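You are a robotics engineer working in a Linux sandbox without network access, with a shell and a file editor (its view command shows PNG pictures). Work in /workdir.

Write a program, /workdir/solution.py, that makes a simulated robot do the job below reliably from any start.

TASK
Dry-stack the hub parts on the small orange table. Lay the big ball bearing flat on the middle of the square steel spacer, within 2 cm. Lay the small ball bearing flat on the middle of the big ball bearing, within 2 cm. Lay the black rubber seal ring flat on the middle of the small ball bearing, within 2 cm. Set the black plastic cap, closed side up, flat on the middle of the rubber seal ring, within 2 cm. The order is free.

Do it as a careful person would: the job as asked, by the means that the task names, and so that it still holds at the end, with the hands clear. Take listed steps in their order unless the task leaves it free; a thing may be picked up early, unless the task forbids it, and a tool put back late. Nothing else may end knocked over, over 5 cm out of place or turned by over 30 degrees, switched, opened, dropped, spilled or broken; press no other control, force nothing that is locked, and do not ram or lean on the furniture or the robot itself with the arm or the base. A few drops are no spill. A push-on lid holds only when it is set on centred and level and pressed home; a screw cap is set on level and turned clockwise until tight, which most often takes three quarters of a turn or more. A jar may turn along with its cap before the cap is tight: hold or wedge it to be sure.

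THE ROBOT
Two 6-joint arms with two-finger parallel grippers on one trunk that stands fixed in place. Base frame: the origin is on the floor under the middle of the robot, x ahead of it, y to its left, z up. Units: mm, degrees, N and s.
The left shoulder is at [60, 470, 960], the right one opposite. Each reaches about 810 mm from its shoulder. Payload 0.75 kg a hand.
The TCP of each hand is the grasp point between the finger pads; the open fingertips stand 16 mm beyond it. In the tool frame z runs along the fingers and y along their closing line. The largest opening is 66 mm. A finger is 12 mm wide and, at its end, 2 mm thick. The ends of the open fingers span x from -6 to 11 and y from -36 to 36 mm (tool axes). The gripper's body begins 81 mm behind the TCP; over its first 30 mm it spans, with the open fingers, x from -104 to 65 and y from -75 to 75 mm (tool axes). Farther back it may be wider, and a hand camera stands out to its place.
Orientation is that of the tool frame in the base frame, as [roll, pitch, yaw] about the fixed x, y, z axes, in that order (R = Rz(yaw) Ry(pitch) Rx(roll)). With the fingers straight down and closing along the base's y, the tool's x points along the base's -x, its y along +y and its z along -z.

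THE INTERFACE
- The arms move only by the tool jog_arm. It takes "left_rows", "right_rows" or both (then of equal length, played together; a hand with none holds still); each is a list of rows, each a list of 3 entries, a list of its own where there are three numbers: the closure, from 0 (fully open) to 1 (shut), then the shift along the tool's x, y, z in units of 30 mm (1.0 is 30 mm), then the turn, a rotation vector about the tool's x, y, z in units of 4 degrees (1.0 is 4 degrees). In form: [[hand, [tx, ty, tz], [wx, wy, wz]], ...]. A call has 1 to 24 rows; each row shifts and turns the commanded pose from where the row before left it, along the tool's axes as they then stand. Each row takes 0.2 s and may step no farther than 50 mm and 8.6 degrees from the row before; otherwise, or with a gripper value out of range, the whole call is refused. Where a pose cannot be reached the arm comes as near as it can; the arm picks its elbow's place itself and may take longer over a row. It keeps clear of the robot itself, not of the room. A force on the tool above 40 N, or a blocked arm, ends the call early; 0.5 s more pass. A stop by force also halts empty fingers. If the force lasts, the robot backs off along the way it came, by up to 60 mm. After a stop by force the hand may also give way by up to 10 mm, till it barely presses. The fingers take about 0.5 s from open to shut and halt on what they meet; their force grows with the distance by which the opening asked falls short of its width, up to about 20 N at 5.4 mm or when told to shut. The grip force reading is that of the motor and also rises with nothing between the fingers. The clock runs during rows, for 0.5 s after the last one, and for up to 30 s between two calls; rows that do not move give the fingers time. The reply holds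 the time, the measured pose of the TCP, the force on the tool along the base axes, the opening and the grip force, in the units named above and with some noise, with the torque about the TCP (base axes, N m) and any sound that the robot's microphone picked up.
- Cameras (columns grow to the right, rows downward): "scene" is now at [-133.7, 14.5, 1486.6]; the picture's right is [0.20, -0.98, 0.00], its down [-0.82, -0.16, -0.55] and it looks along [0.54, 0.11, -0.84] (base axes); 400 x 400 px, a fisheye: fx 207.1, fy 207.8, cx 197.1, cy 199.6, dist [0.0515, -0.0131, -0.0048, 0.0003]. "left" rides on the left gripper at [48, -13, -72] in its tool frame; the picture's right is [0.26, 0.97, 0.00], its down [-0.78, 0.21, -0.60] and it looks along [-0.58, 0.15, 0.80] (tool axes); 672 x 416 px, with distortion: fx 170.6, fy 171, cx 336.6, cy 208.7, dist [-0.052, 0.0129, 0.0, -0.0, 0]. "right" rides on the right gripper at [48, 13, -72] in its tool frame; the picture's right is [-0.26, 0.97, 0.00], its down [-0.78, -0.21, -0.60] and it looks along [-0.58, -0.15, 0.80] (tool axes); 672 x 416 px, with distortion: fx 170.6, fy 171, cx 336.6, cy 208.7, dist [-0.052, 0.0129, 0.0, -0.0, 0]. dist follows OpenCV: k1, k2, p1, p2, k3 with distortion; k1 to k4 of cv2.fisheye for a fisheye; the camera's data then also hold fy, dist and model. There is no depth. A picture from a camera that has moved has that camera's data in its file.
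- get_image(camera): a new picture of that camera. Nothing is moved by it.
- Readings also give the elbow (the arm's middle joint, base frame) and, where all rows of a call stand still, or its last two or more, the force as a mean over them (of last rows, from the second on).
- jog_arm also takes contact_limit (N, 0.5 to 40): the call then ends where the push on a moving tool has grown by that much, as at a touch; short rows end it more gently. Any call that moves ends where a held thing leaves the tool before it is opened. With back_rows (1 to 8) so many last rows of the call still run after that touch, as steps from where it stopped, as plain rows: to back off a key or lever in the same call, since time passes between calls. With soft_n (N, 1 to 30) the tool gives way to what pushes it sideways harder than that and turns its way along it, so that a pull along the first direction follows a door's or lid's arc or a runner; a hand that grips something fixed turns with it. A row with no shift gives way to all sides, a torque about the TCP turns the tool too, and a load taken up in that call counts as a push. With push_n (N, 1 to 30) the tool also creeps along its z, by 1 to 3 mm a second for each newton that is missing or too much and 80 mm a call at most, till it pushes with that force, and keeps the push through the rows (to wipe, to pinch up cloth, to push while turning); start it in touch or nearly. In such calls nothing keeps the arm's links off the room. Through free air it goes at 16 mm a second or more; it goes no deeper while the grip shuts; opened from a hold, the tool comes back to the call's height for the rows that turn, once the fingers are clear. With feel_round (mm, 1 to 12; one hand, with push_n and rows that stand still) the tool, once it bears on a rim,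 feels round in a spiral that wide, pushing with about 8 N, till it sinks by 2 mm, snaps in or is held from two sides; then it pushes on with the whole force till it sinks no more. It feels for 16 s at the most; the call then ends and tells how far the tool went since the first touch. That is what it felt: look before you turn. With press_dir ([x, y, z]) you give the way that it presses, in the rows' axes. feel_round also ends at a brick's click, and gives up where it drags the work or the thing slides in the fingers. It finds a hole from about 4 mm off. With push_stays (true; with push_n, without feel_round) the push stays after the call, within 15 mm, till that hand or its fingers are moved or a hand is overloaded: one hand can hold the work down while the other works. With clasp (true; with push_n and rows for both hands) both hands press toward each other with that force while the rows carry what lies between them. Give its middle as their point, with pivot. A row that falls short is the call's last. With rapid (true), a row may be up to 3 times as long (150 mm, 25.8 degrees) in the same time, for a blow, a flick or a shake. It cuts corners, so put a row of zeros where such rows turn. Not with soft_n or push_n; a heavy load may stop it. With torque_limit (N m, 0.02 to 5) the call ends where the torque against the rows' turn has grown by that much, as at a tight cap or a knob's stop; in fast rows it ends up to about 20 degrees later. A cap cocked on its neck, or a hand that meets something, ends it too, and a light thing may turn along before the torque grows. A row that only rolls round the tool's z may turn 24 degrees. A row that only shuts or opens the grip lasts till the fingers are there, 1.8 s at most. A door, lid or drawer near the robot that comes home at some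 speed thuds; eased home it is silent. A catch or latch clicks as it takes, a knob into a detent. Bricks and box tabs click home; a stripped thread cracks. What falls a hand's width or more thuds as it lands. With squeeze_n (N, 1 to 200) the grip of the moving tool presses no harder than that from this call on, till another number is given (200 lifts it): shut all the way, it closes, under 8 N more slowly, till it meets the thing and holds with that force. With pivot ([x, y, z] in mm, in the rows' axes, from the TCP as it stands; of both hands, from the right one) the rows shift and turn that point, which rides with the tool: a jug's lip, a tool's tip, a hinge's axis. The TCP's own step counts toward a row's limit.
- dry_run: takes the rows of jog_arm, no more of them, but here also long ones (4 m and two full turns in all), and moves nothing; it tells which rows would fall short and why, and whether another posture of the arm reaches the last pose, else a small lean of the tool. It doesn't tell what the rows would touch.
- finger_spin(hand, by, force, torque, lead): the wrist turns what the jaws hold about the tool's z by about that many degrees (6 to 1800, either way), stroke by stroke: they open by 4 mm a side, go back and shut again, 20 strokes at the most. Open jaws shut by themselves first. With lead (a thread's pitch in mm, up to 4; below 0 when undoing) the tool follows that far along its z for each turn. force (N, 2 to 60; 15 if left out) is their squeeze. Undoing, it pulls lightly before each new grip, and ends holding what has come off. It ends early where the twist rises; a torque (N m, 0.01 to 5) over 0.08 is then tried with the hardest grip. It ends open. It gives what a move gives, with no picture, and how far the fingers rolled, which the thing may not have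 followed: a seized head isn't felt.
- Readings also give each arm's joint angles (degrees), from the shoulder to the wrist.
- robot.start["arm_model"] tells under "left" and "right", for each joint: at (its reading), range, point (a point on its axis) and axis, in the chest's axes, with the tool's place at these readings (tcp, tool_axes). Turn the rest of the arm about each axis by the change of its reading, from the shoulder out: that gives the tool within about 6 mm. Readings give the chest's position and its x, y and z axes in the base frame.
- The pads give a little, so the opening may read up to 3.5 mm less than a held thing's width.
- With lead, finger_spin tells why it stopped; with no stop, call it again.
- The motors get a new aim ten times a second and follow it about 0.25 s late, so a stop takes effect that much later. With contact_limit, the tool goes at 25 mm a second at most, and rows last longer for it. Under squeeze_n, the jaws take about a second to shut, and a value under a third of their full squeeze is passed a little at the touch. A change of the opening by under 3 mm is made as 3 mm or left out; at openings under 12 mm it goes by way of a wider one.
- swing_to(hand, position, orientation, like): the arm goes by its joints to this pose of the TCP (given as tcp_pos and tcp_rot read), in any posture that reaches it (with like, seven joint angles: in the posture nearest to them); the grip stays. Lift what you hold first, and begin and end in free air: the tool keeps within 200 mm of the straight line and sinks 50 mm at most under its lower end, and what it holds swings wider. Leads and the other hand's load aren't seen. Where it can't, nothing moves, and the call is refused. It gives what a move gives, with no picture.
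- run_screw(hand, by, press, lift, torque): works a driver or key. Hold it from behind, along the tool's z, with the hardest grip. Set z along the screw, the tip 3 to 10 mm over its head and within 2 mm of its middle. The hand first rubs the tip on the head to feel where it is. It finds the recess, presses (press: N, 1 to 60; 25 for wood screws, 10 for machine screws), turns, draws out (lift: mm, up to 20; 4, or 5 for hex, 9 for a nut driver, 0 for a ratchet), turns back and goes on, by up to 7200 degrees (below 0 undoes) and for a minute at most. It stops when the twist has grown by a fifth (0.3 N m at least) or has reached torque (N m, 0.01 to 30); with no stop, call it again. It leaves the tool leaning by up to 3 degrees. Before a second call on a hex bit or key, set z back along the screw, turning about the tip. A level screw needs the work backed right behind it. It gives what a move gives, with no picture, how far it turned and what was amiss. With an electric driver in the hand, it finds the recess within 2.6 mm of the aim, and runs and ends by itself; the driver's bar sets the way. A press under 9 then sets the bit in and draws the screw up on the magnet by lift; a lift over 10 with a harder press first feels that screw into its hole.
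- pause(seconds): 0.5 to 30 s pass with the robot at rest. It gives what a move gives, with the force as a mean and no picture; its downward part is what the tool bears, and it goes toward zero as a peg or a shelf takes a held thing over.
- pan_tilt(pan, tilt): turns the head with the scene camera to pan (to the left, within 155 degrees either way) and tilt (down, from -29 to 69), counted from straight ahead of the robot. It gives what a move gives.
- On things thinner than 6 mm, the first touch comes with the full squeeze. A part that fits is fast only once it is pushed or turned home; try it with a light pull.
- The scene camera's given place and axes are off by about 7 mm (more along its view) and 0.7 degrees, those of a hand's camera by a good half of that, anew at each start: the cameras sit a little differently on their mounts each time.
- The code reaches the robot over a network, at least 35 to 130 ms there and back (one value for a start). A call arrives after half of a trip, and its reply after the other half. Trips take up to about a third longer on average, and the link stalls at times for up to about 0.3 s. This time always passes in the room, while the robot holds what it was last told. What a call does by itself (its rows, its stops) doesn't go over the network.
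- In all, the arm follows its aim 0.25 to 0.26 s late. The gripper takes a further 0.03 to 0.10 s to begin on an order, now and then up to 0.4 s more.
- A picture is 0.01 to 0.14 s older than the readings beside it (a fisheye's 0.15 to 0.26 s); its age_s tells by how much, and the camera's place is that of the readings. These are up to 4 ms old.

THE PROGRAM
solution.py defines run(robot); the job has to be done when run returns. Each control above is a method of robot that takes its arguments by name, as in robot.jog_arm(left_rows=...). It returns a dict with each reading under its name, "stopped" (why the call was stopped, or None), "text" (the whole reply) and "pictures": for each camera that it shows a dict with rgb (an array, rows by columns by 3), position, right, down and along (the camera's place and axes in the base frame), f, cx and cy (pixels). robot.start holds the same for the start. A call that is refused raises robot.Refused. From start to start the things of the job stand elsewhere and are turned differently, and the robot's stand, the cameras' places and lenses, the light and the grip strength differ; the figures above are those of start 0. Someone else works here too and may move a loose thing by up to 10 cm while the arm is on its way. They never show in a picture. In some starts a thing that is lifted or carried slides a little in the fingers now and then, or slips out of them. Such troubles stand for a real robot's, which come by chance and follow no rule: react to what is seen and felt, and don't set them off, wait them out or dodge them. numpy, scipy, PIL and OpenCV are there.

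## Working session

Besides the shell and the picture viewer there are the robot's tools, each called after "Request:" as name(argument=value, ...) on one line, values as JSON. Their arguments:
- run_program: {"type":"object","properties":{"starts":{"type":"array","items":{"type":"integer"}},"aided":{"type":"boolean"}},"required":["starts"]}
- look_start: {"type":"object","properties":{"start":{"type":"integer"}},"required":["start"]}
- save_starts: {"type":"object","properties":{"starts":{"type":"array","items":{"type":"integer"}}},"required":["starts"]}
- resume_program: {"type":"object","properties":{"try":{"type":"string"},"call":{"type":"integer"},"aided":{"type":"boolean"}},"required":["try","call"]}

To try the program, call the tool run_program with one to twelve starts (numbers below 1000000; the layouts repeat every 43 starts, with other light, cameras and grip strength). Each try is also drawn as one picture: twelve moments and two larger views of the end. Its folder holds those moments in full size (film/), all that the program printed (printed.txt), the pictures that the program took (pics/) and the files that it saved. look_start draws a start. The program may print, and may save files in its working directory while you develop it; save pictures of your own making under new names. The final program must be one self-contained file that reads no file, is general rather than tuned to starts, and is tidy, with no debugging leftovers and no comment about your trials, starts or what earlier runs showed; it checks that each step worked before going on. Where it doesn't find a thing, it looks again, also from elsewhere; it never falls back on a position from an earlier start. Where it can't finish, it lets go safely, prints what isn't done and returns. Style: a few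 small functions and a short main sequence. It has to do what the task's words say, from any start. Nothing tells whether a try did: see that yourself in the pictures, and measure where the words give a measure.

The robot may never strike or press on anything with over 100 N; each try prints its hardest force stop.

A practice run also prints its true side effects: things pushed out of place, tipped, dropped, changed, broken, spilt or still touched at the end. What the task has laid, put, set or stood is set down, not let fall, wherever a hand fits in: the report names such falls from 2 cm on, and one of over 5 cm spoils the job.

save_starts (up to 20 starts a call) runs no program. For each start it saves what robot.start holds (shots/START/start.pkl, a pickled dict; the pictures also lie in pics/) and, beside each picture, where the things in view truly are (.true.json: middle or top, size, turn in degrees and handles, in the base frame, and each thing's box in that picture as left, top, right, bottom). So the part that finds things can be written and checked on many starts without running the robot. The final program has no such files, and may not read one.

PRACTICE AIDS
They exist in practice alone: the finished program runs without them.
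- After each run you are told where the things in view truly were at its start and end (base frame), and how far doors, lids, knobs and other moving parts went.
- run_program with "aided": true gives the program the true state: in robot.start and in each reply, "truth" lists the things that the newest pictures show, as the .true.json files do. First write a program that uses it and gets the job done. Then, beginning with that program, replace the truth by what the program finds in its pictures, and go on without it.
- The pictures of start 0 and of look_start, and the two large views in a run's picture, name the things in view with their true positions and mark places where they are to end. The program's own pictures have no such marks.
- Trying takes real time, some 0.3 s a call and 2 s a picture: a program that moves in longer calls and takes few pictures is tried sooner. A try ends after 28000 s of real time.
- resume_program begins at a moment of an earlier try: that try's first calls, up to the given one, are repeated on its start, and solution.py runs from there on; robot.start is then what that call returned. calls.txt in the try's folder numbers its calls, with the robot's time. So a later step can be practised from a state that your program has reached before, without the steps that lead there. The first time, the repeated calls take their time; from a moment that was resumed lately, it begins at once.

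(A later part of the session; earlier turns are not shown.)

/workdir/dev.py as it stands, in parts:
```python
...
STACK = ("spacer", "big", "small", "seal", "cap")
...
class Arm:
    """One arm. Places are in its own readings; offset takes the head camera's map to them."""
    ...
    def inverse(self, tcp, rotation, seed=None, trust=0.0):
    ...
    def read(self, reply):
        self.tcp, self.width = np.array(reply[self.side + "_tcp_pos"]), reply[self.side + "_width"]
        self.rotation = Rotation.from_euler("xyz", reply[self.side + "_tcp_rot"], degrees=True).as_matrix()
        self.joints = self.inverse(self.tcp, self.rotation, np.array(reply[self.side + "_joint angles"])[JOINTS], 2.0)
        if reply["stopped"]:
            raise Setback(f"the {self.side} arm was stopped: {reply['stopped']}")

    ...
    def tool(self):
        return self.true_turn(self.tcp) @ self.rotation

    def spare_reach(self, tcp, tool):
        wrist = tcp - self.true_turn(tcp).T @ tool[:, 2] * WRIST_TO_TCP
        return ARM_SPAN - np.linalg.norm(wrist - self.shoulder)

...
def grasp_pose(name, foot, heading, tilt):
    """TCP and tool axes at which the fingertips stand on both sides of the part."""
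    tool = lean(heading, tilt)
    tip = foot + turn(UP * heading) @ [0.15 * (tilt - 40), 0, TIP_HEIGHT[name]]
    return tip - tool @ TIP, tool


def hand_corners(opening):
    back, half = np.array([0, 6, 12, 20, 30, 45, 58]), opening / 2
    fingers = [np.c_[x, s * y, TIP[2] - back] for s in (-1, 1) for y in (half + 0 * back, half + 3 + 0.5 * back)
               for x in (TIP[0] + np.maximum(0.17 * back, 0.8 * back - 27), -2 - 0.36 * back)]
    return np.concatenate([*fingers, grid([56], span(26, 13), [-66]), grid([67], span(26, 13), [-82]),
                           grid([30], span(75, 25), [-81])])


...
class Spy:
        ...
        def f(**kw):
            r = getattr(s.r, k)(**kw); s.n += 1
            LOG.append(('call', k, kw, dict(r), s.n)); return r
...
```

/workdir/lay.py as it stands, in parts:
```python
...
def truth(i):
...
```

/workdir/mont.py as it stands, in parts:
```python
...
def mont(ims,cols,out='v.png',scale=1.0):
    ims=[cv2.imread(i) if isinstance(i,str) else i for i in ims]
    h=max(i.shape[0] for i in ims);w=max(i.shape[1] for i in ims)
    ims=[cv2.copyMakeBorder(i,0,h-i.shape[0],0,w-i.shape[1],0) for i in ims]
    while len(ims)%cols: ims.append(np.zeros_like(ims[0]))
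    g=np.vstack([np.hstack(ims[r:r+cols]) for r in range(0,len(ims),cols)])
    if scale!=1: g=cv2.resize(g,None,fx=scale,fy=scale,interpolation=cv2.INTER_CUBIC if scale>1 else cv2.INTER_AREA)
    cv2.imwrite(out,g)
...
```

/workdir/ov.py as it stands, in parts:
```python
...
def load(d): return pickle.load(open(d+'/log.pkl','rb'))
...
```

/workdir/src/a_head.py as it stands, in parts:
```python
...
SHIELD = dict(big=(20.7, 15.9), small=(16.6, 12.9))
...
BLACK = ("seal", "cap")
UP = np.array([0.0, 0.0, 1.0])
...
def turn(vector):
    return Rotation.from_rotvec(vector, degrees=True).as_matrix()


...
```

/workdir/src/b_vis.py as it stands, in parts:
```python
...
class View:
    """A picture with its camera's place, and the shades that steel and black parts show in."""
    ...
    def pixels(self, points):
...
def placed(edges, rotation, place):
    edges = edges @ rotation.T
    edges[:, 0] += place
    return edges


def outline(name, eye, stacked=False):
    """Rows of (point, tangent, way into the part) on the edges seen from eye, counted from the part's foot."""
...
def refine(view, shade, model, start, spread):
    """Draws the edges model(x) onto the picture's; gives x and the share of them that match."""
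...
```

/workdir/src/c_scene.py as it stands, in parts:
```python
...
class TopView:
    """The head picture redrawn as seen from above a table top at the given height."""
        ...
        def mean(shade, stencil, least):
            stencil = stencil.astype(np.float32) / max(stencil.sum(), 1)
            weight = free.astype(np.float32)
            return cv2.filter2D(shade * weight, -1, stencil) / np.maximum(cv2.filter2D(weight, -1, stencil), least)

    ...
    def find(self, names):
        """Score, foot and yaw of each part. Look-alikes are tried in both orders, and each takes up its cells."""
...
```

```bash
cd /workdir && cat src/c_scene.py src/c_truth.py src/z_dev.py; cat t17.py mkset.py rep.py
```

```text
# ---------------------------------------------------------------- the head camera's map

def disc(diameter):
    return cv2.getStructuringElement(cv2.MORPH_ELLIPSE, (int(diameter / CELL) | 1,) * 2)


class TopView:
    """The head picture redrawn as seen from above a table top at the given height."""

    def __init__(self, view, height):
        side = span(400, CELL)
        self.places = grid(side + 500, side, [height]).reshape(len(side), len(side), 3)
        rgb = cv2.remap(view.data["rgb"].astype(np.float32), view.pixels(self.places).astype(np.float32), None, cv2.INTER_LINEAR)
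        self.inset = self.table(cv2.GaussianBlur(rgb, (0, 0), 2) + 1)
        self.free = self.inset > 4
        self.lean = (self.places[self.free].mean(0) - view.eye)[:2] / (view.eye[2] - height)
        red, _, blue = cv2.split(rgb + 3)
        plain = np.median((blue / red)[self.free])
        self.black = np.clip((0.8 - red / np.median(red[self.free])) / 0.4, 0, 1)
        self.grey = np.clip((blue / red - plain) / (0.75 - plain), 0, 1)

    @staticmethod
    def table(rgb):
        """How far each cell lies inside the rectangle of the largest orange patch."""
        red, green, blue = cv2.split(rgb)
        orange = (red - blue) / (red + blue) * (green > 0.36 * red) * (green < 0.7 * red) * (red > 20)
        mask = (orange > 0.78 * np.percentile(orange, 95)).astype(np.uint8)
        mask = cv2.morphologyEx(mask, cv2.MORPH_OPEN, disc(8))
        outlines = cv2.findContours(mask, cv2.RETR_EXTERNAL, cv2.CHAIN_APPROX_SIMPLE)[0]
        if outlines:
            mask = cv2.fillPoly(0 * mask, [max(outlines, key=cv2.contourArea)], 1)
            mask = cv2.morphologyEx(cv2.morphologyEx(mask, cv2.MORPH_CLOSE, disc(90)), cv2.MORPH_OPEN, disc(110))
        if not mask.any():
            raise Setback("the table is not in sight")
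        corners = cv2.boxPoints(cv2.minAreaRect(cv2.findNonZero(mask)))
        return cv2.distanceTransform(cv2.fillConvexPoly(0 * mask, corners.round().astype(np.int32), 1), cv2.DIST_L2, 5) * CELL

    def radii(self, cells, name, yaw):
        """How far from a part's axis the sight lines through cells pass, at five levels from its foot to its top."""
        levels = [(cells - self.lean * z) @ turn(UP * yaw)[:2, :2] for z in np.linspace(0, HEIGHT[name], 5)]
        return np.array([abs(xy).max(-1) if name == "spacer" else level_length(xy) for xy in levels])

    def likeness(self, name, yaw, free):
        """For each cell: how much a part with its foot there stands out from the table around it."""
        def mean(shade, stencil, least):
            stencil = stencil.astype(np.float32) / max(stencil.sum(), 1)
            weight = free.astype(np.float32)
            return cv2.filter2D(shade * weight, -1, stencil) / np.maximum(cv2.filter2D(weight, -1, stencil), least)

        side, r = span(80, CELL), RADIUS[name]
        radii = self.radii(grid(side, side).reshape(len(side), len(side), 2), name, yaw)
        body, bore = radii.min(0), radii.max(0) < BORE[name]
        around = (body > r + 1) & (body < r + 9)
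        if name in BLACK:
            score = mean(self.black, (body < r) & ~bore, 0.6) - mean(self.black, around, 0.3) - 0.7 * mean(self.black, bore, 0.3)
        else:
            steel = self.grey * (1 - self.black)
            score = mean(steel, (radii[-1] < r) & (radii[-1] > BORE[name]), 0.4) - mean(steel, around, 0.3)
        return score * (self.inset > 8)

    def find(self, names):
        """Score, foot and yaw of each part. Look-alikes are tried in both orders, and each takes up its cells."""
        found = {}
        for group in (["spacer"], ["big", "small"], ["cap", "seal"]):
            tries = []
            for order in itertools.permutations([name for name in group if name in names]):
                free, fits = self.free.copy(), {}
                for name in order:
                    yaws = np.arange(0, 90, 7.5) if name == "spacer" else [0]
                    scores = np.array([self.likeness(name, yaw, free) for yaw in yaws])
                    i, *cell = np.unravel_index(scores.argmax(), scores.shape)
                    fits[name] = scores.max(), self.places[tuple(cell)], yaws[i]
                    free &= self.radii((self.places - fits[name][1])[..., :2], name, yaws[i]).min(0) > RADIUS[name] + 3
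                tries.append((sum(fit[0] for fit in fits.values()), fits, free))
            self.margin = abs(tries[0][0] - tries[-1][0]) if "big" in group else getattr(self, "margin", 0)
            _, fits, self.free = max(tries, key=lambda entry: entry[0])
            found.update(fits)
        return found


class Scene:
    def obstacles(self, name):
        return np.array([[*f[:2], f[2] + HEIGHT.get(n, 10), RADIUS.get(n, 11) * (1.35 if n == 'spacer' else 1)] for n, f in self.feet.items() if n != name])


def survey(robot):
    r = robot.get_image(camera='scene')
    s = Scene()
    s.feet = {n: np.array(t['centre']) - UP * HEIGHT.get(n, 10) / 2 for n, t in named(r).items() if n in (*STACK, 'nut')}
    return s




# ---- development wrapper
import pickle, traceback
np.set_printoptions(precision=1, suppress=True, linewidth=200)
LOG = []
def named(r):
    th = {}
    for t in r.get('truth', []):
        n = t['name']
        if n == 'ball bearing': n = 'big' if t['size'][0] > 47 else 'small'
        th[{'drilled spacer': 'spacer', 'oil seal': 'seal', 'gear oil can cap': 'cap', 'm-twelve nut': 'nut'}.get(n, n)] = t
    return th
class Spy:
    def __init__(s, robot):
        s.r = robot; s.start = robot.start; s.Refused = robot.Refused; s.n = 0
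        LOG.append(('call', 'start', {}, dict(robot.start), 0))
    def __getattr__(s, k):
        def f(**kw):
            r = getattr(s.r, k)(**kw); s.n += 1
            LOG.append(('call', k, kw, dict(r), s.n)); return r
        return f
def note(tag, arm=None, pic=False, **kw):
    st = {}
    if arm is not None:
        if pic and DEVPICS: arm.robot.get_image(camera=arm.side)
        st = dict(side=arm.side, tcp=arm.tcp.copy(), tool=arm.tool, mount=arm.mount.copy(), lens=arm.lens, held=arm.held, joints=arm.joints.copy(), skew=arm.skew.copy(), bias=arm.lag_bias.copy(), mount_match=arm.mount_match)
    LOG.append(('note', tag, {k: (v.copy() if hasattr(v, 'copy') else v) for k, v in kw.items()}, st, 0))
_run = run
def run(robot):
    try:
        _run(Spy(robot))
    except Exception as e:
        LOG.append(('note', 'crash', dict(tb=traceback.format_exc()), {}, 0)); print('CRASH', repr(e))
    pickle.dump(LOG, open('log.pkl', 'wb'))
import pickle,sys,time
exec(open('src/a_head.py').read()+open('src/b_vis.py').read()+open('src/c_scene.py').read())
from mont import mont
np.set_printoptions(precision=0,suppress=True,linewidth=200)
S=pickle.load(open('set.pkl','rb'));ims=[];Z=[]
for n,p,th in S:
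    if '.' in n and not n.endswith('.0'): continue
    v=View(p);t0=time.time();T=TopView(v,985.);f=T.find(STACK)
    E={k:f[k][1][:2]-th[k]['centre'][:2] for k in STACK if k in th};m=np.median(list(E.values()),0)
    bad=[k for k in E if np.linalg.norm(E[k]-m)>(11 if n[0]!='s' else 25) and (n[0]!='s' or k not in BLACK)]
    Z.append([f[k][0] if k in E and k not in bad and n[0]!='s' else np.nan for k in STACK]+[T.margin])
    if bad:
        print(n,m,' '.join(f'{k}{E[k]-m}{f[k][0]:.2f}' for k in bad),f'{T.margin:.2f} {time.time()-t0:.1f}s')
        im=cv2.remap(p['rgb'][...,::-1].copy(),v.pixels(T.places).astype(np.float32),None,cv2.INTER_CUBIC)
        im[(T.inset>0)&(T.inset<3)]=255
        for k in STACK:
            c=((f[k][1]-T.places[0,0])[:2]/CELL).astype(int);cv2.circle(im,tuple(c),int(RADIUS[k]/CELL),(0,0,255) if k in bad else (0,255,0));cv2.putText(im,k[:3],tuple(c+8),0,.35,(255,255,255))
        im=im[50:-50,50:-50].copy();cv2.putText(im,n,(2,12),0,.4,(255,255,255));ims.append(im)
np.set_printoptions(precision=2);print(np.nanpercentile(Z,[0,5,50],0),len(Z))
if ims: mont(ims[:15],5)
import pickle,glob,lay,numpy as np
from dev import named
S=[]
for i in sorted(int(p.split('/')[1]) for p in glob.glob('shots/*/start.pkl')):
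    st=pickle.load(open(f'shots/{i}/start.pkl','rb')); S.append((f's{i}',st['pictures']['scene'],lay.truth(i)))
for d in sorted(glob.glob('runs/006*')):
    for t,r in pickle.load(open(d+'/log.pkl','rb')):
        if t=='scene': S.append((d[5:],r['pictures']['scene'],named(r)))
for d in sorted(glob.glob('runs/*')):
    if d<'runs/007': continue
    th={};k=0
    for kind,tag,kw,r,n in pickle.load(open(d+'/log.pkl','rb'))[1:]:
        if kind=='call':
            th.update(named(r))
            if 'scene' in (r.get('pictures') or {}) and 'truth' in r: S.append((d[5:].replace('start','')+f'.{k}',r['pictures']['scene'],dict(th)));k+=1
pickle.dump(S,open('set.pkl','wb'));print(len(S))
import pickle,sys,glob,numpy as np
from dev import named,Rotation
np.set_printoptions(precision=1,suppress=True,linewidth=220)
def load(d): return pickle.load(open(d+'/log.pkl','rb'))
def show(d,calls=False,skip=()):
    th={};clock=0;n=0
    print('=====',d)
    for kind,tag,kw,r,k in load(d):
        if kind=='call':
            n=k;clock=r.get('clock',clock)
            new=named(r)
            for a,t in new.items():
                if a in th and a in('spacer','big','small','seal','cap','nut') and np.linalg.norm(np.array(t['centre'])-th[a]['centre'])>0.9: print(f'      truth {a} {t["centre"]} tilt {t.get("tilt")}')
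            th.update(new)
            if r.get('stopped') or 'sound' in r: print('   STOP',k,tag,r.get('stopped'),r.get('sound'))
            if calls: print('   ',k,tag,clock,r.get('left_tcp_pos'),r.get('right_tcp_pos'))
        elif tag not in skip:
            print(n,f'{clock:.0f}s',tag,r.get('side','-')[0],' '.join(f'{a}={v:.2f}' if isinstance(v,float) else f'{a}={v}' for a,v in kw.items()))
if __name__=='__main__':
    for p in sys.argv[1:]:
        for d in sorted(glob.glob('runs/'+p)): show(d)
```

```bash
cd /workdir && cat t7.py lay.py mont.py; cat t9.py; ls runs | tail -20; python3 -c "
import lay,numpy as np
print(lay.truth(0))
"
```

```text
import pickle,time,lay
from dev import *
class R: pass
for i in range(43):
    r=R(); r.start=pickle.load(open(f'shots/{i}/start.pkl','rb')); arms=[Arm(r,s) for s in ('left','right')]
    th=lay.truth(i)
    if 'seal' not in th: continue
    s=Scene(); s.feet={n:np.array([*t['centre'][:2],985.]) for n,t in th.items() if n in (*STACK,'nut')}
    o=f'{i:2d} ';t0=time.time()
    for base,name in zip(STACK,STACK[1:]):
        goal=s.feet[base]+UP*HEIGHT[base]
        P=[plan_grasp(a,name,s.feet[name],goal,s.obstacles(name)) for a in arms]; k=int(np.argmin([p[0] for p in P])); c,h,t=P[k]
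        o+=f"{name} {'LR'[k]} c{c:4.1f} "+(f"t{t} s{h-bearing(s.feet[name]-arms[k].shoulder):4.0f} | " if h is not None else 'RELAY    | ')
        s.feet[name]=goal
    print(o,f'{time.time()-t0:.1f}')
a=arms[0]
for p in ([400,0,1000],[550,100,1000]):
  for a in arms:
    q=a.posture(*grasp_pose('big',np.array(p,float),bearing(p-a.shoulder),45)); print(q, a.forward(q)[0], a.axes[0])
import json,pickle,glob,sys,numpy as np
def truth(i):
    th={}
    for c in ['scene','left','right']:
        for t in json.load(open(f'shots/{i}/pics/000_{c}.true.json'))['things']:
            n=t['name']
            if n=='ball bearing': n='big' if t['size'][0]>47 else 'small'
            n={'drilled spacer':'spacer','oil seal':'seal','gear oil can cap':'cap','m-twelve nut':'nut','gearbox table':'table','gearbox jack lever':'lever'}.get(n,n)
            th[n]=t
    return th
if __name__=='__main__':
  for i in range(46):
    th=truth(i); o=f'{i:2d} '
    for n in ['spacer','big','small','seal','cap']:
        if n not in th: o+=f'{n} -- | ';continue
        c=np.array(th[n]['centre'])
        o+=f"{n[:3]} {c[0]:.0f},{c[1]:4.0f} L{np.hypot(c[0]-60,c[1]-470):.0f} R{np.hypot(c[0]-60,c[1]+470):.0f}| "
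    P=np.array([t['centre'][:2] for n,t in th.items() if n not in('table','lever')])
    D=np.linalg.norm(P[:,None]-P[None],axis=2)+np.eye(len(P))*1e3
    print(o,f'min{D.min():.0f}',{t['foot_top_z'][0] for t in th.values() if 'foot_top_z' in t},{t.get('tilt',0) for t in th.values()}, [n for n in th if n not in ('spacer','big','small','seal','cap','nut','table','lever')])
  print({(n,tuple(t.get('size',[]))) for i in range(46) for n,t in truth(i).items()})
import sys,cv2,numpy as np
def mont(ims,cols,out='v.png',scale=1.0):
    ims=[cv2.imread(i) if isinstance(i,str) else i for i in ims]
    h=max(i.shape[0] for i in ims);w=max(i.shape[1] for i in ims)
    ims=[cv2.copyMakeBorder(i,0,h-i.shape[0],0,w-i.shape[1],0) for i in ims]
    while len(ims)%cols: ims.append(np.zeros_like(ims[0]))
    g=np.vstack([np.hstack(ims[r:r+cols]) for r in range(0,len(ims),cols)])
    if scale!=1: g=cv2.resize(g,None,fx=scale,fy=scale,interpolation=cv2.INTER_CUBIC if scale>1 else cv2.INTER_AREA)
    cv2.imwrite(out,g)
if __name__=='__main__': mont(sys.argv[3:],int(sys.argv[1]),scale=float(sys.argv[2]))
from ov import *
for d in sorted(glob.glob('runs/'+sys.argv[1])):
    L=load(d);prev=None
    for i,(kind,tag,kw,r,k) in enumerate(L):
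        if kind=='call' and r.get('stopped'):
            h='left' if 'left hand' in r['stopped'] else 'right'
            notes=[x[1] for x in L[max(0,i-4):i] if x[0]=='note']
            print(d[5:],k,tag,notes,r['stopped'][:30],'\n   before',prev[h+'_tcp_pos'],prev[h+'_joint angles'],prev[h+'_wrist_force'],'\n   after ',r[h+'_tcp_pos'],r[h+'_joint angles'],r[h+'_wrist_force'])
            if tag=='jog_arm': print('   rows',[(np.round(np.array(x[1])*30).tolist(),np.round(np.array(x[2])*4,1).tolist()) for x in kw[h+'_rows'][:5]])
        if kind=='call' and 'left_tcp_pos' in r: prev=r
006_start0
006_start13
006_start15
006_start18
006_start2
006_start7
007_start0
007_start2
008_start11
008_start13
008_start15
008_start18
008_start21
008_start3
008_start31
008_start33
008_start36
008_start42
008_start5
008_start7
{'big': {'name': 'ball bearing', 'centre': [303.0, 36.0, 993.0], 'size': [52.0, 52.0, 16.0], 'yaw': -175.0, 'tilt': 0, 'foot_top_z': [985.0, 1001.0]}, 'spacer': {'name': 'drilled spacer', 'centre': [418.0, 18.0, 993.0], 'size': [66.0, 66.0, 16.0], 'yaw': -35.0, 'tilt': 0, 'foot_top_z': [985.0, 1001.0]}, 'small': {'name': 'ball bearing', 'centre': [496.0, -121.0, 993.0], 'size': [42.0, 42.0, 16.0], 'yaw': 168.0, 'tilt': 0, 'foot_top_z': [985.0, 1001.0], 'box': [581, 154, 647, 180]}, 'seal': {'name': 'oil seal', 'centre': [467.0, 195.0, 988.0], 'size': [42.0, 40.0, 7.0], 'yaw': -7.0, 'tilt': 0, 'foot_top_z': [985.0, 992.0]}, 'cap': {'name': 'gear oil can cap', 'centre': [531.0, 67.0, 993.0], 'size': [39.0, 39.0, 16.0], 'yaw': 18.0, 'tilt': 0, 'foot_top_z': [985.0, 1001.0]}, 'lever': {'name': 'gearbox jack lever', 'centre': [217.0, -13.0, 855.0], 'handles': [[132.0, 71.0, 925.0]], 'moves': 'turns', 'axis': [-0.71, -0.71, 0.0], 'pivot': [356.0, -153.0, 740.0], 'now':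 -0.0, 'shut_open': [0.0, 34.0], 'box': [474, -47, 618, 78]}, 'nut': {'name': 'm-twelve nut', 'centre': [602.0, 50.0, 990.0], 'size': [22.0, 19.0, 10.0], 'yaw': -45.0, 'tilt': 0, 'foot_top_z': [985.0, 995.0]}, 'table': {'name': 'gearbox table', 'centre': [495.0, 71.0, 848.0], 'moves': 'slides', 'axis': [0.0, 0.0, 1.0], 'now': -0.0, 'shut_open': [0.0, 90.0], 'box': [526, -8, 820, 185]}}
```

```bash
cd /workdir && cat ov.py t15.py t12.py t13.py; nproc
```

```text
import pickle,sys,glob,cv2
from dev import *
from mont import mont
def load(d): return pickle.load(open(d+'/log.pkl','rb'))
def mkview(pic,st):
    v=View(pic,st['tcp']+st['tool']@st['mount'],st['lens']@st['tool'].T)
    if st['held']:
        name,foot,axes=st['held']
        rims=np.concatenate([circle(RADIUS[name]+1.5,z,1)[:,0] for z in(-1,HEIGHT[name]+1)])
        v.hide(st['tcp']+(foot+rims@axes.T)@st['tool'].T)
    return v
def crop(v,centre,edges=(),sz=150,k=2,txt=''):
    c=v.pixels(np.array([centre]))[0].round().astype(int)
    rgb=v.data['rgb'];g=min(2.5,200/max(np.percentile(rgb,90),1))
    im=cv2.copyMakeBorder(np.clip(255*(rgb[...,::-1]*max(g,1)/255.)**.7,0,255).astype('uint8'),sz,sz,sz,sz,0)
    c=np.clip(c,0,[rgb.shape[1]-1,rgb.shape[0]-1]);o=c-sz//2
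    im=cv2.resize(im[o[1]+sz:o[1]+2*sz,o[0]+sz:o[0]+2*sz],None,fx=k,fy=k,interpolation=cv2.INTER_CUBIC)
    for e,col in zip(edges,[(0,255,0),(255,255,0),(255,0,255)]):
        px=v.pixels(e[:,0])
        for p,s in zip(px,v.sample('seen',px)):
            if s>.5 or col!=(0,255,0): cv2.circle(im,tuple(np.clip(((p-o+.5)*k-.5),-1e4,1e4).round().astype(int)),1,col,-1)
    if v.data['model']!='fisheye': im=im[::-1,::-1].copy()
    cv2.putText(im,txt,(2,12),0,.42,(255,255,255),1); return im
def items(d):
    pic={};th={};n=0
    for kind,tag,kw,r,k in load(d):
        if kind=='call':
            n=k;pic.update(r.get('pictures') or {});th.update(named(r))
        else: yield n,tag,kw,r,pic,th
if __name__=='__main__':
    ims=[]
    for d in sorted(glob.glob('runs/'+sys.argv[1])):
        for n,tag,kw,st,pic,th in items(d):
            if tag=='measure' and (len(sys.argv)<3 or kw['name'] in sys.argv[2]):
                v=mkview(pic[st['side']],st); e=[placed(outline(kw['name'],v.eye-kw['foot']),turn(kw['tilt']),kw['foot'])] if kw['name']!='spacer' else []
                ims.append(crop(v,kw['foot']+UP*10,e,txt=f"{d[-8:]} {n} {kw['name']} {kw['match']:.2f}"))
    mont(ims[:30],6)
from ov import *
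ims=[]
for d in sorted(glob.glob('runs/'+sys.argv[1])):
    out=d[5:].ljust(12);seen=set()
    for n,tag,kw,st,pic,th in items(d):
        if tag=='plan': tilt=kw['tilt']
        if tag=='measure' and st['held'] and st['held'][0] not in seen:
            name,foot,axes=st['held'];seen.add(name)
            v=View(pic[st['side']],axes.T@(st['mount']-foot),st['lens']@axes)
            m,f,t=fit_part(v,name,np.zeros(3),8,6,4)
            g=axes@f
            out+=f"| {name[:3]} t{tilt} m{m:.2f} ({g[0]:4.1f},{g[1]:4.1f},{g[2]:4.1f}) dz{f[2]:4.1f} tl{np.linalg.norm(t):3.0f}"
            ims.append(crop(v,f+UP*8,[placed(outline(name,v.eye-f),turn(t),f)],sz=130,k=2,txt=f'{d[9:]} t{tilt} {m:.2f}'))
    print(out)
mont(ims[8:43],7)
# held part's true offset from the hand over time (in tool axes), from truth and readings
from ov import *
class R: pass
for d in sorted(glob.glob('runs/'+sys.argv[1])):
    L=load(d);last=None;held=None;out=''
    for kind,tag,kw,r,k in L:
        if kind=='call':
            if 'left_tcp_pos' in r: last=r
            if held and held[0] in named(r) and 'left_tcp_pos' in r:
                t=named(r)[held[0]];s=held[1]
                Rm=held[2]@Rotation.from_euler('xyz',last[s+'_tcp_rot'],degrees=True).as_matrix()
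                v=Rm.T@(np.array(t['centre'])-last[s+'_tcp_pos'])
                if v0 is None: v0=v
                out+=f" {k}:({(v-v0)[0]:.0f},{(v-v0)[2]:.0f}|t{t.get('tilt')} w{last[s+'_width']:.1f})"
        else:
            if tag=='choose': name=kw['name']
            if tag=='plan': tilt=kw['tilt']
            if tag=='grip': held=(name,r['side'],np.eye(3));v0=None;out=f"{d[5:]} {name} t{tilt} w{kw['width']}"
            if tag in('set','setback') and held: print(out,tag);held=None
from ov import *
for d in sorted(glob.glob('runs/'+sys.argv[1])):
    out=d[5:].ljust(15)
    for n,tag,kw,st,pic,th in items(d):
        if tag=='choose': name=kw['name']
        if tag=='plan': tilt=kw['tilt']
        if tag=='set': err=kw['err']
        if tag=='placed':
            base=STACK[STACK.index(name)-1]; c=np.array(th[name]['centre']);Z=turn(UP*bearing(c-[60,470 if st['side']=='left' else -470,0]))
            e=Z.T@(c-th[base]['centre'])
            out+=f"| {name[:3]} t{tilt} true({e[0]:3.0f},{e[1]:3.0f}) seen({kw['off'][0]:3.0f},{kw['off'][1]:3.0f}) arm({err[0]:3.0f},{err[1]:3.0f},{err[2]:3.0f})"
    print(out)
2
```

```bash
cd /workdir && cat > t18.py <<'E'
import pickle,lay
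from dev import *
class R: pass
r=R(); r.start=pickle.load(open('shots/0/start.pkl','rb')); arms=[Arm(r,s) for s in ('left','right')]
a=arms[0]
for d in (550,600,650,680,700,720,740):
    o=f'r={d}: '
    for t in (30,40,46,50,54,58):
        p=np.array([60+d*.7071,470-d*.7071,985.]);tcp,tool=grasp_pose('big',p,-45,t);sp=a.spare_reach(tcp,tool)
        q=a.inverse(tcp,tool) if sp>-15 else np.zeros(6)
        o+=f't{t} sp{sp:4.0f} e{q[2]:3.0f} low{(tcp+hand_corners(66)[28:]@tool.T)[:,2].min()-985:3.0f}| '
    print(o)
for i in range(43):
    th=lay.truth(i);o=f'{i:2d} '
    for n in STACK:
        if n not in th: o+=f'{n[:3]} -- | ';continue
        c=th[n]['centre'];o+=f"{n[:3]} L{np.hypot(c[0]-60,c[1]-470):.0f} R{np.hypot(c[0]-60,c[1]+470):.0f}| "
    print(o)
E
python3 t18.py
```

```text
r=550: t30 sp 102 e 80 low  5| t40 sp 138 e 91 low  5| t46 sp 159 e 97 low  5| t50 sp 172 e101 low  5| t54 sp 185 e104 low  5| t58 sp 197 e108 low  5| 
r=600: t30 sp  56 e 63 low  5| t40 sp  92 e 77 low  5| t46 sp 113 e 84 low  5| t50 sp 126 e 88 low  5| t54 sp 139 e 92 low  5| t58 sp 151 e 95 low  5| 
r=650: t30 sp  10 e 37 low  5| t40 sp  46 e 58 low  5| t46 sp  66 e 67 low  5| t50 sp  79 e 72 low  5| t54 sp  92 e 77 low  5| t58 sp 103 e 81 low  5| 
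r=680: t30 sp -18 e  0 low  5| t40 sp  18 e 43 low  5| t46 sp  38 e 55 low  5| t50 sp  51 e 61 low  5| t54 sp  63 e 66 low  5| t58 sp  75 e 71 low  5| 
r=700: t30 sp -36 e  0 low  5| t40 sp  -1 e 24 low  5| t46 sp  19 e 43 low  5| t50 sp  32 e 51 low  5| t54 sp  44 e 58 low  5| t58 sp  56 e 63 low  5| 
r=720: t30 sp -55 e  0 low  5| t40 sp -20 e  0 low  5| t46 sp   0 e 26 low  5| t50 sp  13 e 39 low  5| t54 sp  25 e 47 low  5| t58 sp  36 e 54 low  5| 
r=740: t30 sp -74 e  0 low  5| t40 sp -39 e  0 low  5| t46 sp -19 e  0 low  5| t50 sp  -6 e 16 low  5| t54 sp   6 e 32 low  5| t58 sp  17 e 42 low  5| 
 0 spa L577 R605| big L497 R561| sma L734 R558| sea L491 R780| cap L620 R714| 
 1 spa L577 R651| big L473 R619| sma L650 R461| sea L485 R708| cap L691 R548| 
 2 spa L685 R617| big L524 R616| sma L677 R503| sea L574 R562| cap L782 R607| 
 3 spa L580 R695| big L503 R642| sma L615 R488| sea L679 R837| cap L771 R629| 
 4 spa L522 R677| big L451 R635| sma L609 R485| sea L624 R740| cap L738 R542| 
 5 spa L725 R607| big L632 R537| sma L704 R439| sea L588 R668| cap L782 R529| 
 6 spa L658 R585| big L509 R629| sma L732 R475| sea L688 R700| cap L870 R650| 
 7 spa L689 R725| big L479 R621| sma L679 R518| sea L607 R797| cap L767 R664| 
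 8 spa L626 R588| big L481 R610| sma L642 R464| sea L563 R708| cap L802 R517| 
 9 spa L732 R609| big L539 R589| sma L653 R555| sea L549 R679| cap L808 R556| 
10 spa L609 R629| big L463 R755| sma L696 R562| sea L565 R717| cap L726 R646| 
11 spa L525 R590| big L423 R676| sma L689 R513| sea L544 R675| cap L734 R553| 
12 spa L568 R613| big L439 R677| sma L667 R481| sea L619 R744| cap L766 R564| 
13 spa L554 R681| big L719 R687| sma L695 R787| sea L681 R540| cap L462 R738| 
14 spa L653 R736| big L576 R657| sma L643 R566| sea L509 R776| cap L734 R660| 
15 spa L718 R748| big L524 R610| sma L641 R536| sea L593 R741| cap L732 R598| 
16 spa L584 R632| big L467 R697| sma L658 R494| sea L606 R828| cap L664 R571| 
17 spa L594 R565| big L480 R623| sma L679 R456| sea L537 R654| cap L722 R516| 
18 spa L570 R535| big L466 R675| sma L666 R502| sea L655 R806| cap L683 R691| 
19 spa L539 R574| big L466 R692| sma L645 R439| sea L576 R721| cap L734 R580| 
20 spa L611 R587| big L487 R655| sma L627 R455| sea L609 R727| cap L680 R496| 
21 spa L595 R677| big L534 R577| sma L600 R504| sea L651 R730| cap L713 R685| 
22 spa L625 R614| big L499 R649| sma L649 R450| sea L549 R725| cap L728 R543| 
23 spa L676 R552| big L509 R594| sma L641 R473| sea L542 R709| cap L655 R665| 
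24 spa L595 R490| big L521 R618| sma L690 R448| sea L612 R636| cap L753 R579| 
25 spa L704 R616| big L645 R789| sma L624 R548| sea -- | cap L804 R575| 
26 spa L770 R683| big L528 R694| sma L616 R534| sea L698 R758| cap L657 R617| 
27 spa L536 R560| big L697 R684| sma L640 R761| sea L679 R533| cap L429 R733| 
28 spa L649 R727| big L507 R596| sma L721 R506| sea L669 R847| cap L713 R647| 
29 spa L592 R528| big L475 R690| sma L672 R451| sea L567 R745| cap L741 R695| 
30 spa L592 R645| big L483 R643| sma L667 R472| sea L620 R780| cap L695 R586| 
31 spa L692 R713| big L630 R539| sma L579 R778| sea L496 R545| cap L419 R650| 
32 spa L609 R547| big L455 R644| sma L695 R467| sea L563 R675| cap L738 R535| 
33 spa L598 R639| big L544 R558| sma L692 R543| sea L483 R783| cap L738 R735| 
34 spa L667 R513| big L537 R627| sma L737 R414| sea L661 R777| cap L737 R557| 
35 spa L634 R576| big L488 R644| sma L670 R454| sea L687 R786| cap L757 R714| 
36 spa L651 R717| big L561 R638| sma L724 R546| sea L687 R800| cap L799 R706| 
37 spa L614 R624| big L729 R650| sma L506 R693| sea L665 R502| cap L503 R773| 
38 spa L574 R512| big L449 R671| sma L660 R439| sea L716 R766| cap L680 R671| 
39 spa L632 R689| big L506 R740| sma L602 R567| sea L613 R853| cap L722 R630| 
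40 spa L599 R655| big L469 R738| sma L708 R560| sea L601 R802| cap L696 R759| 
41 spa L609 R672| big L493 R684| sma L654 R501| sea L543 R724| cap L764 R583| 
42 spa L734 R724| big L565 R655| sma L673 R536| sea L652 R665| cap L691 R606| 
```

```bash
cd /workdir && cat > t19.py <<'E'
import pickle,sys,time
exec(open('src/a_head.py').read()+open('src/b_vis.py').read()+open('src/c_scene.py').read())
np.set_printoptions(precision=0,suppress=True,linewidth=200)
S=pickle.load(open('set.pkl','rb'));A=[]
def level(view,name,foot,yaw):
    ray=(foot-view.eye)/(foot-view.eye)[2]
    rot=turn(UP*yaw);edges=outline(name,(view.eye-foot)@rot)
    if name in SHIELD: edges=edges[:36]
    x,m=refine(view,"black" if name in BLACK else "steel",lambda x:placed(edges,turn(UP*x[3]),foot+[x[0],x[1],0]+ray*x[2]),[0,0,0,yaw],[10,10,200,10 if name=='spacer' else .01])
    return foot[2]+x[2],m
for n,p,th in S:
    if n[0]=='s' or '.' in n and not n.endswith('.0'): continue
    v=View(p);t0=time.time();T=TopView(v,960.);f=T.find(STACK);t1=time.time()
    r=[level(v,k,*f[k][1:]) for k in STACK];A.append([x[0] for x in r])
    print(n,' '.join(f'{k} {z:.0f} ({m:.2f})' for k,(z,m) in zip(STACK,r)),f'{t1-t0:.1f}s')
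print(np.mean(A,0),np.std(A,0))
E
python3 t19.py
```

```text
006_start0 spacer 920 (0.63) big 1016 (0.99) small 1006 (0.72) seal 993 (0.96) cap 961 (1.00) 1.3s
006_start13 spacer 930 (0.53) big 1016 (0.95) small 1035 (0.70) seal 987 (0.95) cap 952 (1.00) 1.2s
006_start15 spacer 932 (0.48) big 1015 (0.96) small 1014 (0.98) seal 991 (0.96) cap 944 (0.99) 1.3s
006_start18 spacer 1005 (0.74) big 1027 (0.97) small 1020 (0.97) seal 1005 (0.94) cap 950 (1.00) 1.2s
006_start2 spacer 995 (0.74) big 1018 (0.99) small 1013 (0.99) seal 991 (0.98) cap 951 (0.99) 1.3s
006_start7 spacer 977 (0.73) big 1008 (0.98) small 1005 (0.99) seal 986 (0.95) cap 927 (0.99) 1.2s
007_0.0 spacer 921 (0.63) big 1017 (0.99) small 1001 (0.73) seal 993 (0.96) cap 963 (0.99) 1.2s
007_2.0 spacer 994 (0.74) big 1020 (0.98) small 1014 (0.99) seal 989 (0.98) cap 956 (0.99) 1.3s
008_11.0 spacer 1003 (0.65) big 1028 (0.80) small 1019 (0.99) seal 991 (0.96) cap 941 (0.99) 1.3s
008_13.0 spacer 927 (0.60) big 1010 (0.89) small 1048 (0.73) seal 985 (0.97) cap 951 (0.99) 1.3s
008_15.0 spacer 940 (0.42) big 1019 (0.99) small 1009 (0.99) seal 991 (0.96) cap 951 (1.00) 1.2s
008_18.0 spacer 1004 (0.71) big 1020 (0.98) small 1019 (0.95) seal 1003 (0.94) cap 945 (1.00) 1.3s
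008_21.0 spacer 999 (0.72) big 1022 (0.99) small 1025 (1.00) seal 997 (0.94) cap 948 (0.99) 1.3s
008_3.0 spacer 949 (0.50) big 1017 (0.99) small 1017 (0.99) seal 985 (0.94) cap 956 (0.99) 1.3s
008_31.0 spacer 928 (0.48) big 924 (0.98) small 688 (0.89) seal 981 (0.97) cap 967 (1.00) 1.3s
008_33.0 spacer 997 (0.68) big 1015 (0.99) small 1026 (0.99) seal 996 (0.95) cap 964 (0.98) 1.4s
008_36.0 spacer 1019 (0.67) big 1042 (0.96) small 1026 (0.98) seal 1006 (0.92) cap 956 (1.00) 1.3s
008_42.0 spacer 990 (0.74) big 1024 (0.94) small 1028 (0.98) seal 1004 (0.96) cap 958 (0.98) 1.4s
008_5.0 spacer 904 (0.62) big 1017 (0.99) small 1023 (0.99) seal 995 (0.98) cap 960 (1.00) 1.3s
008_7.0 spacer 980 (0.74) big 1004 (0.99) small 1008 (0.99) seal 983 (0.97) cap 929 (0.99) 1.2s
[ 966. 1014. 1002.  993.  952.] [36. 22. 73.  7. 10.]
```

```bash
cd /workdir && cat > t20.py <<'E'
import pickle,sys,time
exec(open('src/a_head.py').read()+open('src/b_vis.py').read()+open('src/c_scene.py').read())
from mont import mont
np.set_printoptions(precision=2,suppress=True,linewidth=200)
S=pickle.load(open('set.pkl','rb'));ims=[]
for n,p,th in S:
    if n not in('008_31.0','008_13.0'): continue
    v=View(p)
    for h in (960.,985.):
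        T=TopView(v,h);free=T.free.copy();f=T.find(STACK)
        print(n,h,{k:(round(f[k][0],2),f[k][1][:2]) for k in('big','small')},th['big']['centre'],th['small']['centre'],T.margin)
    im=cv2.remap(p['rgb'][...,::-1].copy(),v.pixels(T.places).astype(np.float32),None,cv2.INTER_CUBIC)
    c=lambda a:cv2.resize(a[70:-70,70:-70],None,fx=2,fy=2,interpolation=cv2.INTER_CUBIC)
    ims+=[c(im),c(cv2.cvtColor((T.grey*255).astype('uint8'),8)),c(cv2.cvtColor((T.black*255).astype('uint8'),8))]
mont(ims,3)
E
python3 t20.py
```

```text
008_13.0 960.0 {'big': (np.float32(0.3), array([618., -42.])), 'small': (np.float32(0.38), array([662.,  62.]))} [583.0, -24.0, 993.0] [630.0, 72.0, 993.0] 0.14318448
008_13.0 985.0 {'big': (np.float32(0.33), array([584., -40.])), 'small': (np.float32(0.38), array([626.,  58.]))} [583.0, -24.0, 993.0] [630.0, 72.0, 993.0] 0.19517404
008_31.0 960.0 {'big': (np.float32(0.37), array([562., 164.])), 'small': (np.float32(0.22), array([266., 152.]))} [406.0, -57.0, 993.0] [538.0, 144.0, 993.0] 0.008552194
008_31.0 985.0 {'big': (np.float32(0.31), array([394., -48.])), 'small': (np.float32(0.34), array([530., 158.]))} [406.0, -57.0, 993.0] [538.0, 144.0, 993.0] 0.085988164
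```

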